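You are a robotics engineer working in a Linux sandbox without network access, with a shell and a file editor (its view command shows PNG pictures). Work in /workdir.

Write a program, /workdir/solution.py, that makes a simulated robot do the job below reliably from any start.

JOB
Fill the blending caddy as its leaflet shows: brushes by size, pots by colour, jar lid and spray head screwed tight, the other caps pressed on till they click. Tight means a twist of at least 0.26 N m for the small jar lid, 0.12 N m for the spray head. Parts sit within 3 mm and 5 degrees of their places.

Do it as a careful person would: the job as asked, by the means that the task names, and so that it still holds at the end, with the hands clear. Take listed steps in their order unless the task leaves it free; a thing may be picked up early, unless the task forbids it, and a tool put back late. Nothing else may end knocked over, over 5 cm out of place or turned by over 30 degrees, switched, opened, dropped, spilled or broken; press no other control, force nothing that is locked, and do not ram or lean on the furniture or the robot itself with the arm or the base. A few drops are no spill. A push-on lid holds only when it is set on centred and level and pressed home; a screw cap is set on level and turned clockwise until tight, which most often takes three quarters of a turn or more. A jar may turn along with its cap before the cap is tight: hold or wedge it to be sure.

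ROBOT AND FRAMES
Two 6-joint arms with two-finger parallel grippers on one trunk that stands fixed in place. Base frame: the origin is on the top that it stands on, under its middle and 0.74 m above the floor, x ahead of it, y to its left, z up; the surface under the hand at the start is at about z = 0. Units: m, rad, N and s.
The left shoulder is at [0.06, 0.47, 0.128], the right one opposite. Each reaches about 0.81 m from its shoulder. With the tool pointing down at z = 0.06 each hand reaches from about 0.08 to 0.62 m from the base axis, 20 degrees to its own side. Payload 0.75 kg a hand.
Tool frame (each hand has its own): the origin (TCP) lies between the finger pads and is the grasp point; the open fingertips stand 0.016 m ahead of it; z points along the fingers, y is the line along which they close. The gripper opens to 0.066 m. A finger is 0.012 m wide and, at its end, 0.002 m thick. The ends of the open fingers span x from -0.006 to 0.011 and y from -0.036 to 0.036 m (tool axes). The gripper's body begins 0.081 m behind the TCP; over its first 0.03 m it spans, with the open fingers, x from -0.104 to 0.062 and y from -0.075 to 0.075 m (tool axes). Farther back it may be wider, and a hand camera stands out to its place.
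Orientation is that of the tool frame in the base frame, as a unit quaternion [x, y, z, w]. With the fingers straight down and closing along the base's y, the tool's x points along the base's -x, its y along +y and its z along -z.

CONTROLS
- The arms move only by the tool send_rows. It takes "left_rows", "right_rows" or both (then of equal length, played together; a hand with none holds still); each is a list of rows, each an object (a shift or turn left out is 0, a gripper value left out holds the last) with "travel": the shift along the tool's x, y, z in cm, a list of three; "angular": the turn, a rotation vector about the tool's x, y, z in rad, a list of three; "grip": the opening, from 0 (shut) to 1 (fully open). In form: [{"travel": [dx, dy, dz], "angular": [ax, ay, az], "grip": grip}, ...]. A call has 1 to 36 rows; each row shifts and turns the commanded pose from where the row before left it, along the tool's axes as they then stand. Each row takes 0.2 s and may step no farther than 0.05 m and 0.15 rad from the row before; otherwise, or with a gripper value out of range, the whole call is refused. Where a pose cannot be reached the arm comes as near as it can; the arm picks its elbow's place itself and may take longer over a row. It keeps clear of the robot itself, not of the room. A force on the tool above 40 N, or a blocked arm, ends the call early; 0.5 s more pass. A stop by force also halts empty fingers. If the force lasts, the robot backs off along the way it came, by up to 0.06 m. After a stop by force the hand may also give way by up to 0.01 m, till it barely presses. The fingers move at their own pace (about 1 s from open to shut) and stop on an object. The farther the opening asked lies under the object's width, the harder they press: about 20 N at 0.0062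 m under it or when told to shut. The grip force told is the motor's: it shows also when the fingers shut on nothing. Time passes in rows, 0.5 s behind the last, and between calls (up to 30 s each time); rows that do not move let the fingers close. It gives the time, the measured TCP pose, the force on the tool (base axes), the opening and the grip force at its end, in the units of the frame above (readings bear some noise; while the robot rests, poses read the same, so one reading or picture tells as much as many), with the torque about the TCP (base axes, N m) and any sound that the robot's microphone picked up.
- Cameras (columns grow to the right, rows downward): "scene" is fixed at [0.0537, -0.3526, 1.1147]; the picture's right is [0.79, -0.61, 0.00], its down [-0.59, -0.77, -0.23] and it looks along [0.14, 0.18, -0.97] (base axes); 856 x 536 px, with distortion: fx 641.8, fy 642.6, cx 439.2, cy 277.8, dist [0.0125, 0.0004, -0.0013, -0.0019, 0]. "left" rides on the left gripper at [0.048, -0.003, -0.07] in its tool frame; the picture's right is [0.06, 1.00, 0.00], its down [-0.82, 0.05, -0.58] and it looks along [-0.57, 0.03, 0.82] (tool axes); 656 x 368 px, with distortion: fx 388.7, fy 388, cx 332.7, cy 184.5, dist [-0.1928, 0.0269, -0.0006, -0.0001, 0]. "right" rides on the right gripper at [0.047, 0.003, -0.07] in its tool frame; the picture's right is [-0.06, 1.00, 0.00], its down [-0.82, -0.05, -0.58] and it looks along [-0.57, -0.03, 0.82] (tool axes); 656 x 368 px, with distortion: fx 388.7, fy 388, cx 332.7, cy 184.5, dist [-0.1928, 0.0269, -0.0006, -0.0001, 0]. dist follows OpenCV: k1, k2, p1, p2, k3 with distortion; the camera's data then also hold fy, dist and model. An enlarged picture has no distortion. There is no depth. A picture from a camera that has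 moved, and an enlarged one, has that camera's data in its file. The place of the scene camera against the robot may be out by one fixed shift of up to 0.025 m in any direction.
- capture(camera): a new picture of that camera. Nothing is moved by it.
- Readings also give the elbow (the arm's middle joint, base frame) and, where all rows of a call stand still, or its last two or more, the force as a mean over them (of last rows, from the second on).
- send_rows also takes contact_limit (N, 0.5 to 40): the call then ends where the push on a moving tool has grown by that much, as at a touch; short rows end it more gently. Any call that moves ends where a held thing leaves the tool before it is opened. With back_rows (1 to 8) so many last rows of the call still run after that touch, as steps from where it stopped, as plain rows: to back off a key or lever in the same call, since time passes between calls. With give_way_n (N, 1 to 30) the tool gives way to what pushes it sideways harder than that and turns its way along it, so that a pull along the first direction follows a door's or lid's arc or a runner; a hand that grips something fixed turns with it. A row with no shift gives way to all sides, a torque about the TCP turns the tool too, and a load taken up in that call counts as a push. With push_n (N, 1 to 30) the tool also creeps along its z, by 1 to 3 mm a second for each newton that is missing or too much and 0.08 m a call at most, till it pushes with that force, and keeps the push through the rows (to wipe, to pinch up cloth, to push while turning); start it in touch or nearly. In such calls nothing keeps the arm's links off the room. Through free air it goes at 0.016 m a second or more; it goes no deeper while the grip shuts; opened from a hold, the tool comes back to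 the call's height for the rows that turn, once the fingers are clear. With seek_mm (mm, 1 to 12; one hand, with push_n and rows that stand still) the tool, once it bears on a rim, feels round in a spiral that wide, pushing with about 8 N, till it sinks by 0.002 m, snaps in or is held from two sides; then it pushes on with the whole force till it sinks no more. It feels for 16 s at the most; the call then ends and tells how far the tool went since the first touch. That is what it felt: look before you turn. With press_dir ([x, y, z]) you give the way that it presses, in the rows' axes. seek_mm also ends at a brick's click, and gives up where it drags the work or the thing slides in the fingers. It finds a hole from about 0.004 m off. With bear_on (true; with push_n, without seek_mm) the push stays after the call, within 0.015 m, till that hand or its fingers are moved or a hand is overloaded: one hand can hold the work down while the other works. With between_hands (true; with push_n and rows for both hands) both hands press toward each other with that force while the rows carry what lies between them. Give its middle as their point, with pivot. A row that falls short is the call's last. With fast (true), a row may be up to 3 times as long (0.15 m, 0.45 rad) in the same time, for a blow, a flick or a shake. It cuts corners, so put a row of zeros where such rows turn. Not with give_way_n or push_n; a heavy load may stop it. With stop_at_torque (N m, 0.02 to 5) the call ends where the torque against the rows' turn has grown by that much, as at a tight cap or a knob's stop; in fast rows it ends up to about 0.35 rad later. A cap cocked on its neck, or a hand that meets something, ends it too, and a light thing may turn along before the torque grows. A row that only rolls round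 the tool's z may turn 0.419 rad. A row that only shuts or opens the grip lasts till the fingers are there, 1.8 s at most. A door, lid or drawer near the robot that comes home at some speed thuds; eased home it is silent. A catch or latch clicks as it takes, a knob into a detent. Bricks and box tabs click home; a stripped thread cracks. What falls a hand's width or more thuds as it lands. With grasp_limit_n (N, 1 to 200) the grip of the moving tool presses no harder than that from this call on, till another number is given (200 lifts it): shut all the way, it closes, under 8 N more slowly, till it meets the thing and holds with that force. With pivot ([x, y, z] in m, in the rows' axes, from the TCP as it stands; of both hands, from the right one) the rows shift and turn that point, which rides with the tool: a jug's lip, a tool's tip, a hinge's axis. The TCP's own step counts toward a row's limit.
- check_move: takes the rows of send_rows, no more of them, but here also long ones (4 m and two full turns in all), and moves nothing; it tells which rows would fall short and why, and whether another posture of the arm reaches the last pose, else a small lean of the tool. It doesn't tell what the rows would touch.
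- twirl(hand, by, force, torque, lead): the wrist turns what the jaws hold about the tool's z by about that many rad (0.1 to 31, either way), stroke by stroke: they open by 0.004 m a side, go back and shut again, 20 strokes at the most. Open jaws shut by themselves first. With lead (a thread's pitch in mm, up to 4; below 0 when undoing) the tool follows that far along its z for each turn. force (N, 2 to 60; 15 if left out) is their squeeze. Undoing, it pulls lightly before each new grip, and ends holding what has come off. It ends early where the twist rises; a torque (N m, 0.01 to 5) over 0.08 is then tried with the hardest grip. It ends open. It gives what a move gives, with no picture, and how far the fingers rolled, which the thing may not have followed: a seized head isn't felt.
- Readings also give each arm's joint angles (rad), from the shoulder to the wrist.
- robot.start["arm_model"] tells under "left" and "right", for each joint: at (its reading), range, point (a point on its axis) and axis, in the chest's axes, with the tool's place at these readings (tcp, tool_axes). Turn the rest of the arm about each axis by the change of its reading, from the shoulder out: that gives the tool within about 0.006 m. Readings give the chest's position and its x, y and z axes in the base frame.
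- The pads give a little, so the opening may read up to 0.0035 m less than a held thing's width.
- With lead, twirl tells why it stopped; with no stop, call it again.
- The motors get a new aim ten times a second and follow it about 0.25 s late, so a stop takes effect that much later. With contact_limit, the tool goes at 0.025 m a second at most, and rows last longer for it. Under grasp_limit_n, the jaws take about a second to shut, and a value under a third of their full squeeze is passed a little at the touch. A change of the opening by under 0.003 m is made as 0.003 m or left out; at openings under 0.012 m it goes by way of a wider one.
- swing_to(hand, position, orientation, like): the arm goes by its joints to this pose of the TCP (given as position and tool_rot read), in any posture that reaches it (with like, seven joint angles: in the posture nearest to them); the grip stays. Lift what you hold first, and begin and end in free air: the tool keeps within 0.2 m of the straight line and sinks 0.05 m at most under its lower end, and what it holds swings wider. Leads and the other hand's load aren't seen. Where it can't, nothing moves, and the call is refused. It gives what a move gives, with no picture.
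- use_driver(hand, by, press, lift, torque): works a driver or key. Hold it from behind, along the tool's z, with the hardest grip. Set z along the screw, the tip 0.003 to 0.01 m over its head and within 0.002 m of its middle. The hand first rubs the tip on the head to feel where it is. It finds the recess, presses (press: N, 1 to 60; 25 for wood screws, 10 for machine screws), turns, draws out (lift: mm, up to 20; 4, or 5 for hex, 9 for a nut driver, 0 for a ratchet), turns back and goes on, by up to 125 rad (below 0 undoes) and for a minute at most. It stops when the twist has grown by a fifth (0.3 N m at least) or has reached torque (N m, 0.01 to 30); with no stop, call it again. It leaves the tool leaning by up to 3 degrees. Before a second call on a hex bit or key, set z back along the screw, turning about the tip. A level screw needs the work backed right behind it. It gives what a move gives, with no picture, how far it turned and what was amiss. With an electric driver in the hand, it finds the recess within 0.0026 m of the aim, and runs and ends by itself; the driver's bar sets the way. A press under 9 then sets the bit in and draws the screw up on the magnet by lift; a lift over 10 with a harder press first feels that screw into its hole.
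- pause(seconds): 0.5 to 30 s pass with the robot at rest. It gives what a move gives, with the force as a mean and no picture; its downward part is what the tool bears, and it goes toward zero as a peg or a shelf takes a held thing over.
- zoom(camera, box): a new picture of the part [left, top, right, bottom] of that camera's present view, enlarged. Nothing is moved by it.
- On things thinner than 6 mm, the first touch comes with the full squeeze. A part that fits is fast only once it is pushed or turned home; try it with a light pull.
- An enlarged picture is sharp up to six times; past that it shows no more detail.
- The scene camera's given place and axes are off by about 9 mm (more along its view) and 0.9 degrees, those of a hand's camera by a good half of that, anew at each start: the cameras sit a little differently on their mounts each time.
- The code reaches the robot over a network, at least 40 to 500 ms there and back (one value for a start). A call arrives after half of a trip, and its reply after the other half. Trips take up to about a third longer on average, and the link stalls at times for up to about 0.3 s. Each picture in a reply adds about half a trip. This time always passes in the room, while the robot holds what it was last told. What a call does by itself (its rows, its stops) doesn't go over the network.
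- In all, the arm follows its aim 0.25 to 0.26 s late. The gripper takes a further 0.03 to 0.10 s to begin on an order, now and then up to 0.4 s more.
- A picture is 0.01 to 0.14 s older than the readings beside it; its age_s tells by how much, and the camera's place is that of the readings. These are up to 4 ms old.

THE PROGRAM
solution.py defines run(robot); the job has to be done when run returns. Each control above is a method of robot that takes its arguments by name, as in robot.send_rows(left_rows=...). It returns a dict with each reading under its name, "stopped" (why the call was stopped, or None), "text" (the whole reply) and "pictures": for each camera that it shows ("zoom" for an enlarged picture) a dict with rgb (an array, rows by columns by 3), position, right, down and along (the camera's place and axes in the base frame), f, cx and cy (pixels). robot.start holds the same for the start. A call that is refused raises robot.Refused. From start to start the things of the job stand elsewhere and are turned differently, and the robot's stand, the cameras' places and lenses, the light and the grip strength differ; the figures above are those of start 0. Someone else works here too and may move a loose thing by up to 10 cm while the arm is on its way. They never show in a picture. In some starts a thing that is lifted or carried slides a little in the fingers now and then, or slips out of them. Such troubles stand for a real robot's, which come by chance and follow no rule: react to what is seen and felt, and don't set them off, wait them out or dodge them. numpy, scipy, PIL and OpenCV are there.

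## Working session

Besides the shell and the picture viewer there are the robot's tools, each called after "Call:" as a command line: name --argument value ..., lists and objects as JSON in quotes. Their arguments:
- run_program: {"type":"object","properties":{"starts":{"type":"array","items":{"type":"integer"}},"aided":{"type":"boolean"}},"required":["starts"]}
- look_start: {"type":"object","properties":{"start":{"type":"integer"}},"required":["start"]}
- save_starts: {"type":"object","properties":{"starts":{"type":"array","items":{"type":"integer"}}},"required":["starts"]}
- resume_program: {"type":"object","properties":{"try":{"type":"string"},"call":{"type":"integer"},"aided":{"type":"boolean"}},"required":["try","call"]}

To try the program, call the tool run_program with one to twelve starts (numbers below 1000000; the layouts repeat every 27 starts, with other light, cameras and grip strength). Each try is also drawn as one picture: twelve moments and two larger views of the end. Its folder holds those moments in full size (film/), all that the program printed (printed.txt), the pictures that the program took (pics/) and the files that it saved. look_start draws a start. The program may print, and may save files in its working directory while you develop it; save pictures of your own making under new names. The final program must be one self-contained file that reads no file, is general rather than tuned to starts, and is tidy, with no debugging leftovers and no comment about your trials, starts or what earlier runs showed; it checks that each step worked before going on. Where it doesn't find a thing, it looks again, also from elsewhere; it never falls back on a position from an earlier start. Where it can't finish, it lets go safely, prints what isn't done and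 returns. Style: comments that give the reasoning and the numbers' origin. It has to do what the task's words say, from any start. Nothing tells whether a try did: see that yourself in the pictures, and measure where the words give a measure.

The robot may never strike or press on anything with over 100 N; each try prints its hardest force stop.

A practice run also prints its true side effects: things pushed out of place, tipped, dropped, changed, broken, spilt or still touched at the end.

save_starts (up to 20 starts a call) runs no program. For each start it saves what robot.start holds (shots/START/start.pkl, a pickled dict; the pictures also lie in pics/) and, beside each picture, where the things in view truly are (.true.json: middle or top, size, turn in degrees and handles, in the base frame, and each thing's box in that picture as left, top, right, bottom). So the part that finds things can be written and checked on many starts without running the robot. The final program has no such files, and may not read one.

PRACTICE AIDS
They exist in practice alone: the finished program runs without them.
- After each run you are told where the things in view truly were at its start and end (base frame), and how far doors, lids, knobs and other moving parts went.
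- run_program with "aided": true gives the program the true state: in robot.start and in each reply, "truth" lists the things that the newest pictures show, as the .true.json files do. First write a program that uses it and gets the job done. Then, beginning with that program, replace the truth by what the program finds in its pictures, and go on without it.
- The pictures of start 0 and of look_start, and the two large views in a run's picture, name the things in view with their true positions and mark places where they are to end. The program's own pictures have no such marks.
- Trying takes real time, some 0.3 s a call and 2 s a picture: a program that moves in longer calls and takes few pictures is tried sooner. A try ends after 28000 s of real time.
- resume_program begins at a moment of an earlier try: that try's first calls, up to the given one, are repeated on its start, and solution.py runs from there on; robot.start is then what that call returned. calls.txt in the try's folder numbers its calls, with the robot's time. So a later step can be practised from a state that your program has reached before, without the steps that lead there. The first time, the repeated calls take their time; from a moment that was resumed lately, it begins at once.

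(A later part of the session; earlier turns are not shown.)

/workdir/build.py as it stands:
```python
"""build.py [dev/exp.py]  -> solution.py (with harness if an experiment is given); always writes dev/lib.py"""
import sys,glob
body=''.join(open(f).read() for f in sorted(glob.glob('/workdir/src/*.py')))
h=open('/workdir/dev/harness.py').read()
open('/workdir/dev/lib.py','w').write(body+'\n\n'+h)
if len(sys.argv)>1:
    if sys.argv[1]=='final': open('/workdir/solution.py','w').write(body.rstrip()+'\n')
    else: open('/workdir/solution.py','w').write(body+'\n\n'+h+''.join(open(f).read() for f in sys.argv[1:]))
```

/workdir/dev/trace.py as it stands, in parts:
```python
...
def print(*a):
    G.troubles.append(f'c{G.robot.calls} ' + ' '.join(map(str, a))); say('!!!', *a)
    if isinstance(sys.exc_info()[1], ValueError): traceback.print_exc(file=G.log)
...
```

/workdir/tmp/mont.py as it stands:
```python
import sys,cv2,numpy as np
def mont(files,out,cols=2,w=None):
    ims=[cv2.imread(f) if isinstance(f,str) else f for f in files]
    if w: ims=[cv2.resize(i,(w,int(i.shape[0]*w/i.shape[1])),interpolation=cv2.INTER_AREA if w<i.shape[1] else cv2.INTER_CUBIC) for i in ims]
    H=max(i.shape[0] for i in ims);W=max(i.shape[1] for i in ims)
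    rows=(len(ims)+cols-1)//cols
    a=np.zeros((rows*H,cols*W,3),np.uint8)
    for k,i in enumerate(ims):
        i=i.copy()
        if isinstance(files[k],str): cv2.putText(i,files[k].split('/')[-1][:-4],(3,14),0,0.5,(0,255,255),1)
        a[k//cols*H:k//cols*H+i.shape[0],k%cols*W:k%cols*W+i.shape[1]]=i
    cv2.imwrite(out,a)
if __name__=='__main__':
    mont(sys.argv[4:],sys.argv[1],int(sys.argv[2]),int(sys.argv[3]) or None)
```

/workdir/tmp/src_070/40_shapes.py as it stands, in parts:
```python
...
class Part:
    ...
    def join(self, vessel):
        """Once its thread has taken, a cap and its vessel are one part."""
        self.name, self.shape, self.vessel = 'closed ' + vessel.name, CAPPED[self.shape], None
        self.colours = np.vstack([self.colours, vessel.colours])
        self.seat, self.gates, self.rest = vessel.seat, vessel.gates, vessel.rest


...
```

```bash
cd /workdir; sed -n 1355,1420p runs/070_start1013/calls.txt | awk '{printf "%s:%.1f%s ", $1, $2-p, ($4=="send_rows"?"":$4); p=$2}'; echo; sed -n 1290,1400p runs/070_start1013/calls.txt | awk '$4=="capture"{printf "%s ", $1}'; echo; ls -v runs/070_start1013/pics/*.png | sed 's/.*\///; s/.png//' | awk -F_ '$1>1200 && $1<1520{printf "%s ", $0}'; echo; grep -h "  twist" runs/069_*/log.txt | cut -c1-330
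```

```text
1355:2186.6 1356:1.5 1357:1.1 1358:1.1 1359:1.1 1360:1.0 1361:1.1 1362:1.1 1363:1.3 1364:1.1 1365:1.0 1366:1.1 1367:1.1 1368:1.1 1369:1.1 1370:1.3 1371:1.1 1372:1.0 1373:1.1 1374:1.2 1375:1.4 1376:4.4 1377:0.4capture 1378:1.4 1379:1.1 1380:1.1 1381:1.1 1382:1.1 1383:2.0 1384:1.0 1385:1.1 1386:1.1 1387:1.5 1388:1.9 1389:5.3 1390:3.6 1391:0.3capture 1392:0.9capture 1393:1.9 1394:1.1 1395:1.1 1396:1.1 1397:1.1 1398:1.1 1399:1.0 1400:1.1 1401:1.1 1402:1.1 1403:1.1 1404:1.1 1405:1.0 1406:1.1 1407:1.1 1408:1.1 1409:1.3 1410:2.0 1411:0.3capture 1412:8.9 1413:2.0 1414:0.4capture 1415:2.1 1416:1.1 1417:1.1 1418:1.1 1419:1.3 1420:1.9 
1316 1319 1324 1350 1377 1391 1392 
1288_right 1379_right 1382_left 1388_left 1414_left 1441_left 1455_right 1456_right 1475_right 1479_right 1487_right 1488_right 1517_right 1519_right 
c899 t1579   twist f0.09 f0.19 f0.14 0.12 0.15 0.14 0.16 0.17 0.17 0.15 0.18 0.20 0.20 0.16 0.20 0.31 0.45 0.58 0.63 / => 0.37
c1104 t1882   twist f0.12 f0.13 f0.10 0.14 0.15 0.18 0.14 0.13 0.16 0.13 0.19 0.19 0.11 0.14 0.20 0.15 0.16 0.17 0.21 / / f0.10 f0.13 f0.10 0.19 0.16 0.14 0.14 0.14 0.17 0.17 0.17 0.15 0.13 0.15 0.13 0.17 0.20 0.18 0.21 0.28 / / f0.09 f0.11 f0.14 0.29 0.47 0.45 / => 0.28
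c949 t1404   twist f0.15 f0.09 f0.11 0.11 0.15 0.12 0.17 0.15 0.15 0.22 0.18 0.18 0.19 0.19 0.24 0.41 0.52 0.61 / => 0.37
c1187 t1672   twist f0.09 f0.09 f0.09 0.13 0.07 0.13 0.12 0.13 0.14 0.13 0.17 0.17 0.10 0.13 0.18 0.16 0.18 0.11 0.13 / / f0.14 f0.10 f0.08 0.10 0.11 0.13 0.13 0.11 0.13 0.13 0.13 0.14 0.10 0.19 0.18 0.24 0.29 0.30 0.55 0.86 / => 0.41
c863 t1263   twist f0.08 f0.14 f0.13 0.17 0.13 0.17 0.16 0.18 0.17 0.18 0.19 0.27 0.35 0.50 0.61 0.82 / => 0.42
c1140 t1581   twist f0.16 f0.09 f0.13 0.16 0.22 0.22 0.21 0.12 0.22 0.14 0.17 0.14 0.12 0.18 0.21 0.23 0.18 0.13 0.10 / / f0.11 f0.07 f0.13 0.16 0.13 0.19 0.07 0.09 0.13 0.14 0.07 0.23 0.12 0.18 0.16 0.25 0.20 0.18 0.19 0.19 / / f0.15 f0.16 f0.14 0.15 0.11 0.11 0.17 0.12 0.12 0.23 0.29 0.34 0.36 0.41 0.68 / => 0.23
c854 t1291   twist f0.11 f0.13 f0.06 0.07 0.17 0.11 0.12 0.14 0.19 0.14 0.14 0.15 0.16 0.12 0.16 0.21 0.31 0.43 0.43 0.66 / / f0.02 f0.00 f0.14 1.24 1.23 / => 1.11
c1043 t1535   twist f0.13 f0.06 f0.05 0.09 0.10 0.05 0.12 0.18 0.15 0.09 0.07 0.15 0.15 0.14 0.11 0.17 0.14 0.08 0.07 0.20 / / f0.06 f0.12 f0.16 0.05 0.18 0.16 0.08 0.04 0.11 0.14 0.12 0.10 0.15 0.11 0.09 0.11 0.13 0.06 0.06 0.13 / / f0.11 f0.11 f0.06 0.06 0.16 0.15 0.08 0.12 0.15 0.14 0.15 0.07 0.14 0.21 0.24 0.33 0.30 0.49 / =
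c937 t1515   twist f0.06 f0.13 f0.09 0.14 0.12 0.19 0.19 0.15 0.15 0.15 0.15 0.13 0.16 0.25 0.22 0.24 0.46 0.53 0.64 / => 0.38
c1222 t1927   twist f0.15 f0.08 f0.05 0.14 0.17 0.09 0.10 0.17 0.17 0.16 0.15 0.09 0.11 0.11 0.15 0.09 0.14 0.16 0.11 0.15 / / f0.10 f0.06 f0.08 0.13 0.08 0.17 0.12 0.17 0.15 0.07 0.19 0.10 0.17 0.13 0.14 0.08 0.13 0.10 0.14 / / f0.10 f0.05 f0.10 0.08 0.11 0.16 0.22 0.25 0.35 0.51 / => 0.23
c788 t1367   twist f0.07 f0.13 f0.10 0.17 0.34 0.48 0.57 0.81 / => 0.41
c960 t1630   twist f0.08 f0.11 f0.13 0.19 0.16 0.10 0.18 0.09 0.18 0.16 0.15 0.15 0.10 0.08 0.16 0.12 0.17 0.08 0.20 0.27 / / f0.08 f0.08 f0.13 0.29 0.34 0.84 / => 0.21
c1483 t2052   twist f0.13 f0.14 f0.16 0.13 0.19 0.18 0.19 0.25 0.21 0.19 0.11 0.19 0.17 0.21 0.21 0.21 0.20 0.17 0.18 0.19 / / f0.12 f0.12 f0.12 0.17 0.20 0.26 0.41 0.55 0.63 / => 0.38
c1674 t2300   twist f0.18 f0.13 f0.11 0.13 0.13 0.19 0.10 0.16 0.19 0.20 0.18 0.13 0.15 0.18 0.13 0.12 0.15 0.15 0.20 0.16 / / f0.12 f0.11 f0.11 0.14 0.10 0.10 0.12 0.14 0.20 0.18 0.18 0.14 0.17 0.18 0.19 0.15 0.15 0.15 0.17 0.16 / / f0.08 f0.10 f0.08 0.14 0.16 0.16 0.17 0.20 0.23 0.29 0.34 0.87 / => 0.23
c791 t1172   twist f0.13 f0.10 f0.06 0.14 0.17 0.13 0.31 0.40 0.58 0.62 / => 0.44
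c1717 t2858   twist f0.13 f0.11 f0.11 0.11 0.09 0.11 0.13 0.13 0.14 0.15 0.14 0.11 0.12 0.10 0.16 0.11 0.11 0.14 0.11 / / f0.05 f0.09 f0.13 0.06 0.13 0.10 0.10 0.14 0.17 0.17 0.16 0.09 0.10 0.11 0.12 0.11 0.25 0.27 0.30 0.60 / / f0.08 f0.09 f0.09 0.57 0.41 / => 0.27
c828 t1591   twist f0.11 f0.09 f0.10 0.15 0.28 0.44 0.60 0.60 / => 0.46
c1004 t1879   twist f0.09 f0.08 f0.12 0.10 0.10 0.16 0.10 0.07 0.05 0.15 0.21 0.20 0.21 0.17 0.20 0.10 0.17 0.16 0.14 0.20 / / f0.16 f0.13 f0.09 0.10 0.15 0.16 0.17 0.15 0.24 0.19 0.33 0.37 0.52 / => 0.24
c827 t1256   twist f0.12 f0.10 f0.08 0.38 0.50 0.58 / => 0.35
c1269 t1825   twist f0.06 f0.06 f0.02 0.15 0.12 0.16 0.07 0.11 0.09 0.12 0.12 0.13 0.18 0.09 0.14 0.06 0.16 0.20 0.14 0.14 / / f0.05 f0.06 f0.07 0.09 0.09 0.06 0.12 0.13 0.05 0.13 0.14 0.14 0.16 0.15 0.14 0.14 0.13 0.13 0.19 / / f0.05 f0.06 f0.05 0.10 0.13 0.17 0.13 0.08 0.14 0.15 0.19 0.21 0.30 0.30 0.44 / => 0.25
c830 t1208   twist f0.14 f0.09 f0.10 0.20 0.15 0.18 0.18 0.16 0.16 0.20 0.17 0.14 0.19 0.31 0.46 0.64 0.62 / => 0.48
c1065 t1506   twist f0.16 f0.13 f0.09 0.12 0.18 0.21 0.08 0.25 0.20 0.05 0.08 0.06 0.21 0.20 0.20 0.16 0.19 0.10 0.14 / / f0.09 f0.16 f0.17 0.06 0.16 0.19 0.16 0.17 0.12 0.09 0.19 0.16 0.18 0.18 0.09 0.14 0.19 0.12 0.25 0.23 / / f0.05 f0.15 f0.18 0.30 0.30 0.42 0.54 0.51 / => 0.30
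c833 t1575   twist f0.10 f0.03 f0.08 0.16 0.13 0.14 0.14 0.13 0.12 0.13 0.13 0.12 0.12 0.14 0.18 0.18 0.15 0.09 0.16 0.17 / / f0.11 f0.07 f0.13 0.11 0.12 0.11 0.12 0.13 0.11 0.12 0.12 0.15 0.11 0.12 0.25 0.41 0.51 0.61 / => 0.36
c1166 t2096   twist f0.12 f0.06 f0.15 0.06 0.12 0.09 0.09 0.06 0.09 0.11 0.11 0.20 0.09 0.20 0.20 0.22 0.12 0.18 0.16 0.18 / / f0.06 f0.16 f0.06 0.09 0.12 0.09 0.22 0.11 0.15 0.29 0.39 0.41 / => 0.23
```

```bash
cd /workdir; python3 - <<'E'
import glob
d='runs/070_start1013'
L=[l.split() for l in open(d+'/calls.txt')]
pics=sorted(glob.glob(d+'/pics/*.png'),key=lambda f:int(f.split('/')[-1].split('_')[0]))
print(' '.join(p.split('/')[-1][:-4].replace('right','r').replace('left','L') for p in pics if 700<int(p.split('/')[-1].split('_')[0])<1400))
print(' '.join(l[0]+l[3][0] for l in L if l[3]!='send_rows' and 650<int(l[0])<1350))
E
```

```text
701_r 702_zoom 704_r 705_zoom 707_r 708_zoom 710_r 711_zoom 713_r 723_r 724_zoom 726_r 727_zoom 729_r 730_zoom 732_r 733_zoom 735_r 736_zoom 738_r 747_r 748_zoom 750_r 751_zoom 753_r 754_zoom 756_r 757_zoom 759_r 760_zoom 762_r 763_zoom 766_r 767_zoom 770_L 781_L 797_r 806_r 807_r 825_r 828_L 837_L 838_L 857_L 859_L 868_L 869_L 888_L 891_L 901_L 916_r 924_r 925_r 974_r 977_L 982_L 1008_L 1032_r 1033_r 1067_r 1070_L 1082_L 1100_r 1109_r 1110_r 1288_r 1379_r 1382_L 1388_L
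651z 653c 654z 656c 657z 659c 660z 662c 671c 672z 674c 675z 677c 678z 680c 681z 683c 684z 686c 695c 696z 698c 699z 701c 702z 704c 705z 707c 708z 710c 711z 713c 714z 717c 728c 744c 752c 753c 771c 774c 783c 784c 802c 804c 813c 814c 833c 835c 845c 860c 868c 869c 879s 916c 919c 924c 950c 973c 974c 1008c 1011c 1023c 1040c 1049c 1050c 1226c 1316c 1319c 1324c
```

```bash
cd /workdir; for r in 923,975p 1323,1392p; do sed -n $r runs/070_start1013/calls.txt | awk '{printf "%s:%.1f%s ", $1, $2-p, ($4=="send_rows"?"":$4); p=$2}'; echo; done; cd tmp; python3 mont.py m1.png 3 520 ../runs/070_start1013/pics/{974_right,977_left,982_left,1008_left,1032_right,1388_left,1414_left,1441_left,1455_right}.png
```

```text
923:1596.1 924:0.4capture 925:1.3 926:1.0 927:1.1 928:1.1 929:1.1 930:2.0 931:1.1 932:1.3 933:1.1 934:1.0 935:1.1 936:1.1 937:1.1 938:1.1 939:1.0 940:1.1 941:1.1 942:1.1 943:1.2 944:1.0 945:1.1 946:1.1 947:1.1 948:1.5 949:4.2 950:0.4capture 951:1.3 952:1.1 953:1.1 954:1.1 955:1.0 956:2.4 957:1.1 958:1.1 959:1.1 960:1.0 961:1.1 962:1.1 963:1.1 964:1.0 965:1.1 966:1.1 967:1.1 968:1.1 969:1.5 970:1.9 971:4.3 972:4.7 973:0.4capture 974:1.0capture 975:2.3 
1323:2147.5 1324:0.4capture 1325:1.3 1326:1.1 1327:1.1 1328:1.3 1329:1.1 1330:1.7 1331:1.1 1332:1.1 1333:1.1 1334:1.1 1335:1.2 1336:1.1 1337:1.1 1338:1.1 1339:1.3 1340:1.1 1341:1.0 1342:1.1 1343:1.2 1344:1.2 1345:1.1 1346:1.0 1347:1.1 1348:1.5 1349:4.3 1350:0.4capture 1351:1.3 1352:1.1 1353:1.2 1354:1.1 1355:1.2 1356:1.5 1357:1.1 1358:1.1 1359:1.1 1360:1.0 1361:1.1 1362:1.1 1363:1.3 1364:1.1 1365:1.0 1366:1.1 1367:1.1 1368:1.1 1369:1.1 1370:1.3 1371:1.1 1372:1.0 1373:1.1 1374:1.2 1375:1.4 1376:4.4 1377:0.4capture 1378:1.4 1379:1.1 1380:1.1 1381:1.1 1382:1.1 1383:2.0 1384:1.0 1385:1.1 1386:1.1 1387:1.5 1388:1.9 1389:5.3 1390:3.6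 1391:0.3capture 1392:0.9capture 
```

View /workdir/tmp/m1.png

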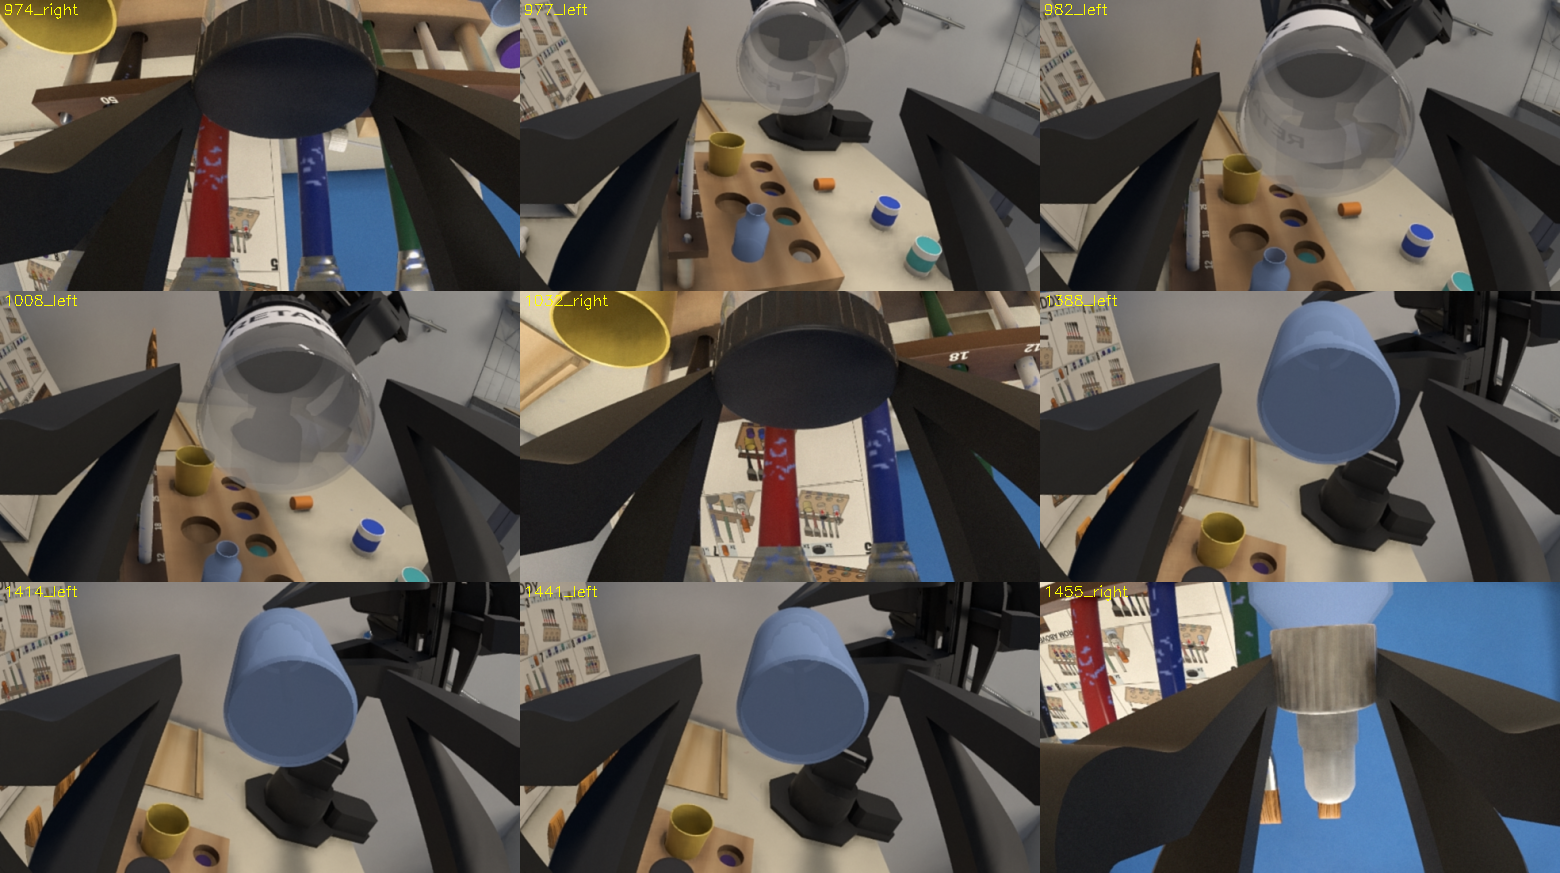

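```bash
cd /workdir; cat > solution.py <<'E'
import numpy as np
from scipy.spatial.transform import Rotation
def run(robot):
    def tw(r):
        z = Rotation.from_quat(r['left_tool_rot']).as_matrix()[:, 2]
        return -np.array(r['left_moment']) @ z
    def roll(a):
        r = robot.send_rows(left_rows=[{'angular': [0, 0, a]}])
        h = [l for l in r['text'].split('\n') if l.startswith('heard')]
        return f"{tw(r):.2f}@{r['left_joint angles'][6]:.2f}{h or ''}"
    def grip(g): return robot.send_rows(left_rows=[{'grip': g}], grasp_limit_n=200)['left_gripper_width']
    print('start', f'{tw(robot.start):.2f}', robot.start['left_joint angles'][6])
    print('last roll', roll(.13), 'back', roll(-.03))
    grip(1); print('open', [roll(a) for a in (-.13, -.13, .06, .06, .06)]); print(grip(0))
    print('on', [roll(.04) for _ in range(6)])
    grip(1); print('open', [roll(-.06) for _ in range(3)]); print(grip(0))
    print('undo', [roll(-.05) for _ in range(22)])
E
```

```text
(no output)
```

Call:
resume_program --try "070_start1013" --call 966 --aided false

```text
start 1013: the program ran to its end; ended at 1696 s after 42 calls; force stops 0; side effects: kit jar is still touched; kit jar lid is still touched; picture: runs/071_start1013/film.png
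truly, at the start (base frame, m): blending caddy middle [0.306, -0.169, 0.045], turned -93.0 degrees; white paint pot middle [0.284, 0.021, 0.022], turned -108.0 degrees; teal paint pot middle [0.085, -0.022, 0.022], turned -96.0 degrees; blue paint pot middle [0.077, -0.119, 0.022], turned 99.0 degrees; purple paint pot middle [0.249, 0.091, 0.022], turned -94.0 degrees; small mist bottle middle [0.572, 0.145, 0.037], turned -17.0 degrees; small retarder jar middle [0.355, 0.15, 0.031], turned -92.0 degrees; rinse cup middle [0.558, 0.02, 0.033], turned 83.0 degrees; brush bridge middle [0.351, -0.361, 0.005], turned -2.0 degrees; white blending brush middle [0.306, -0.527, 0.018], turned 96.0 degrees; green blending brush middle [0.297, -0.424, 0.019], turned 96.0 degrees; blue blending brush middle [0.319, -0.633, 0.02], turned 96.0 degrees; red blending brush middle [0.307, -0.476, 0.021], turned 96.0 degrees; black blending brush middle [0.32, -0.58, 0.021], turned 96.0 degrees; white pot lid middle [0.275, 0.174, 0.006], turned -85.0 degrees; teal pot lid middle [0.357, 0.02, 0.006], turned -90.0 degrees
truly, at the end (base frame, m): blending caddy middle [0.307, -0.169, 0.045], turned -93.0 degrees; white paint pot middle [0.284, 0.021, 0.022], turned -108.0 degrees; teal paint pot middle [0.085, -0.022, 0.022], turned -96.0 degrees; blue paint pot middle [0.077, -0.119, 0.022], turned 99.0 degrees; purple paint pot middle [0.249, 0.091, 0.022], turned -94.0 degrees; small mist bottle middle [0.313, -0.079, 0.049], turned -80.0 degrees; small retarder jar middle [0.353, 0.012, 0.262], turned 165.0 degrees; rinse cup middle [0.304, -0.26, 0.045], turned -41.0 degrees; brush bridge middle [0.381, -0.174, 0.079], turned -93.0 degrees; white blending brush middle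 [0.385, -0.079, 0.116], turned 87.0 degrees; green blending brush middle [0.384, -0.117, 0.117], turned 87.0 degrees; blue blending brush middle [0.382, -0.159, 0.119], turned 87.0 degrees; red blending brush middle [0.378, -0.208, 0.122], turned 89.0 degrees; black blending brush middle [0.376, -0.264, 0.124], turned 87.0 degrees; white pot lid middle [0.275, 0.174, 0.006], turned -85.0 degrees; teal pot lid middle [0.357, 0.02, 0.006], turned -90.0 degrees
start 0.58 -0.333
last roll 1.10@-0.45 back 0.46@-0.45
open ['-0.08@-0.34', '-0.08@-0.20', '0.10@-0.25', '0.07@-0.31', '0.14@-0.37']
0.0445
on ['0.79@-0.39', '1.07@-0.42', '1.00@-0.47', '0.94@-0.50', '0.42@-0.56', '1.15@-0.57']
open ['-0.09@-0.56', '-0.10@-0.50', '-0.10@-0.44']
0.0445
undo ['-0.64@-0.41', '-0.60@-0.36', '-0.59@-0.30', '-0.55@-0.25', '-0.49@-0.20', '-0.42@-0.15', '-0.37@-0.10', '-0.30@-0.04', '-0.29@-0.00', '-0.16@0.05', '-0.19@0.11', '-0.15@0.15', '-0.16@0.20', '-0.17@0.26', '-0.11@0.30', '-0.15@0.35', '-0.15@0.41', '-0.16@0.45', '-0.14@0.51', '-0.11@0.56', '-0.16@0.60', '-0.17@0.66']
```

```bash
cd /workdir; python3 build.py final; cmp solution.py tmp/solution_070.py && cmp solution.py runs/070_start1013/solution.py && echo same; sed -n 1,116p solution.py
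```

```text
same
"""Fill the blending caddy as its leaflet shows."""
import collections
import contextlib
import copy
import itertools

import cv2
import numpy as np
from scipy.linalg import block_diag
from scipy.optimize import least_squares
from scipy.spatial import cKDTree
from scipy.spatial.transform import Rotation

MM = 1e-3
DEG = np.pi / 180
X, Y, Z = np.eye(3)


class Trouble(Exception):
    """A step did not work out; the text says what was seen or felt."""


# ------------------------------------------------------------------------------------------------
# Poses are 4 x 4 matrices. Nearly everything takes stacks of them, so that many are tried at once.
# ------------------------------------------------------------------------------------------------

def shift(offset):
    offset = np.asarray(offset, float)
    pose = np.broadcast_to(np.eye(4), offset.shape[:-1] + (4, 4)).copy()
    pose[..., :3, 3] = offset
    return pose


def turn(axis, angle):
    """Turn about the x, y or z axis (axis = 0, 1, 2)."""
    angle = np.asarray(angle, float)
    pose = shift(np.zeros(angle.shape + (3,)))
    a, b = (axis + 1) % 3, (axis + 2) % 3
    pose[..., a, a] = pose[..., b, b] = np.cos(angle)
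    pose[..., b, a] = np.sin(angle)
    pose[..., a, b] = -np.sin(angle)
    return pose


def twist(vector):
    """Pose from a rotation vector followed by a shift (six numbers)."""
    vector = np.asarray(vector, float)
    pose = shift(vector[..., 3:])
    pose[..., :3, :3] = Rotation.from_rotvec(vector[..., :3].reshape(-1, 3)).as_matrix().reshape(
        vector.shape[:-1] + (3, 3))
    return pose


def untwist(pose):
    turns = Rotation.from_matrix(pose[..., :3, :3].reshape(-1, 3, 3)).as_rotvec()
    return np.concatenate([turns.reshape(pose.shape[:-2] + (3,)), pose[..., :3, 3]], -1)


def inverse(pose):
    back = np.zeros_like(pose)
    back[..., :3, :3] = np.swapaxes(pose[..., :3, :3], -1, -2)
    back[..., :3, 3] = -(back[..., :3, :3] @ pose[..., :3, 3:])[..., 0]
    back[..., 3, 3] = 1
    return back


def moved(pose, points):
    """Points (n x 3) carried by one pose or by each of a stack."""
    return points @ np.swapaxes(pose[..., :3, :3], -1, -2) + pose[..., None, :3, 3]


def spot(pose, point):
    return pose[..., :3, :3] @ np.asarray(point, float) + pose[..., :3, 3]


def length(vector):
    return np.linalg.norm(vector, axis=-1)


def unit(vector):
    return vector / (length(vector)[..., None] + 1e-12)


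def angle_between(a, b):
    return np.arctan2(length(np.cross(a, b)), np.sum(a * b, -1))


def swing(a, b):
    """The shortest turn that takes direction a to direction b."""
    vector = unit(np.cross(a, b)) * angle_between(a, b)[..., None]
    return twist(np.concatenate([vector, 0 * vector], -1))


def about(point, pose):
    """The same turn, made about a point."""
    return shift(point) @ pose @ shift(-np.asarray(point))


def heading(vector):
    return np.arctan2(vector[..., 1], vector[..., 0])


def wrapped(angle):
    return (angle + np.pi) % (2 * np.pi) - np.pi


def grid(*axes):
    """All combinations of the given values, one per row."""
    return np.stack(np.meshgrid(*axes, indexing='ij'), -1).reshape(-1, len(axes)).astype(float)


def circle(count):
    angles = np.arange(count) * 2 * np.pi / count
    return np.c_[np.cos(angles), np.sin(angles), 0 * angles]
```

```bash
cd /workdir; cat > tmp/where.py <<'E'
import glob,sys
def table(d):
    L=[l.split() for l in open(d+'/calls.txt')]
    pics=sorted(glob.glob(d+'/pics/*.png'),key=lambda f:int(f.split('/')[-1].split('_')[0]))
    pics=[p for p in pics if not p.split('/')[-1].startswith('000')]
    C=[int(l[0]) for l in L if l[3] in('capture','zoom')]
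    return L,dict(zip(C,pics)),len(C),len(pics)
if __name__=='__main__':
    for d in sys.argv[1:]:
        L,T,a,b=table(d); t=[float(l[1]) for l in L]
        print(d,a,b,'swings',[int(l[0]) for l in L if l[3]=='swing_to'],'pauses',[(int(L[i][0]),round(t[i]-t[i-1])) for i in range(150,len(L)) if t[i]-t[i-1]>22])
E
python3 tmp/where.py runs/070_start{1009,1010,1016,1017,1018}
```

```text
runs/070_start1009 260 260 swings [1, 3, 859, 876, 892, 898, 1532] pauses []
runs/070_start1010 232 232 swings [1, 3, 1307] pauses []
runs/070_start1016 227 227 swings [1, 3, 709, 779, 1307] pauses []
runs/070_start1017 230 230 swings [1, 3, 168, 829, 1349, 1415] pauses []
runs/070_start1018 258 258 swings [1, 3, 767, 1017] pauses []
```

```bash
cd /workdir/tmp; python3 - <<'E'
from where import table
from mont import mont
def near(s,c,b,a):
    L,T,_,_=table(f'../runs/070_start{s}'); ks=sorted(T); i=sum(k<c for k in ks); print(s,ks[i-b:i+a]); return [T[k] for k in ks[i-b:i+a]]
mont(near(1017,168,2,2)+near(1017,829,3,5)+near(1016,709,2,2)+near(1018,767,2,2),'m1.png',4,400)
E
```

```text
1017 [147, 160, 172, 174]
1017 [811, 819, 820, 866, 869, 874, 901, 919]
1016 [707, 708, 712, 714]
1018 [703, 766, 770, 787]
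```

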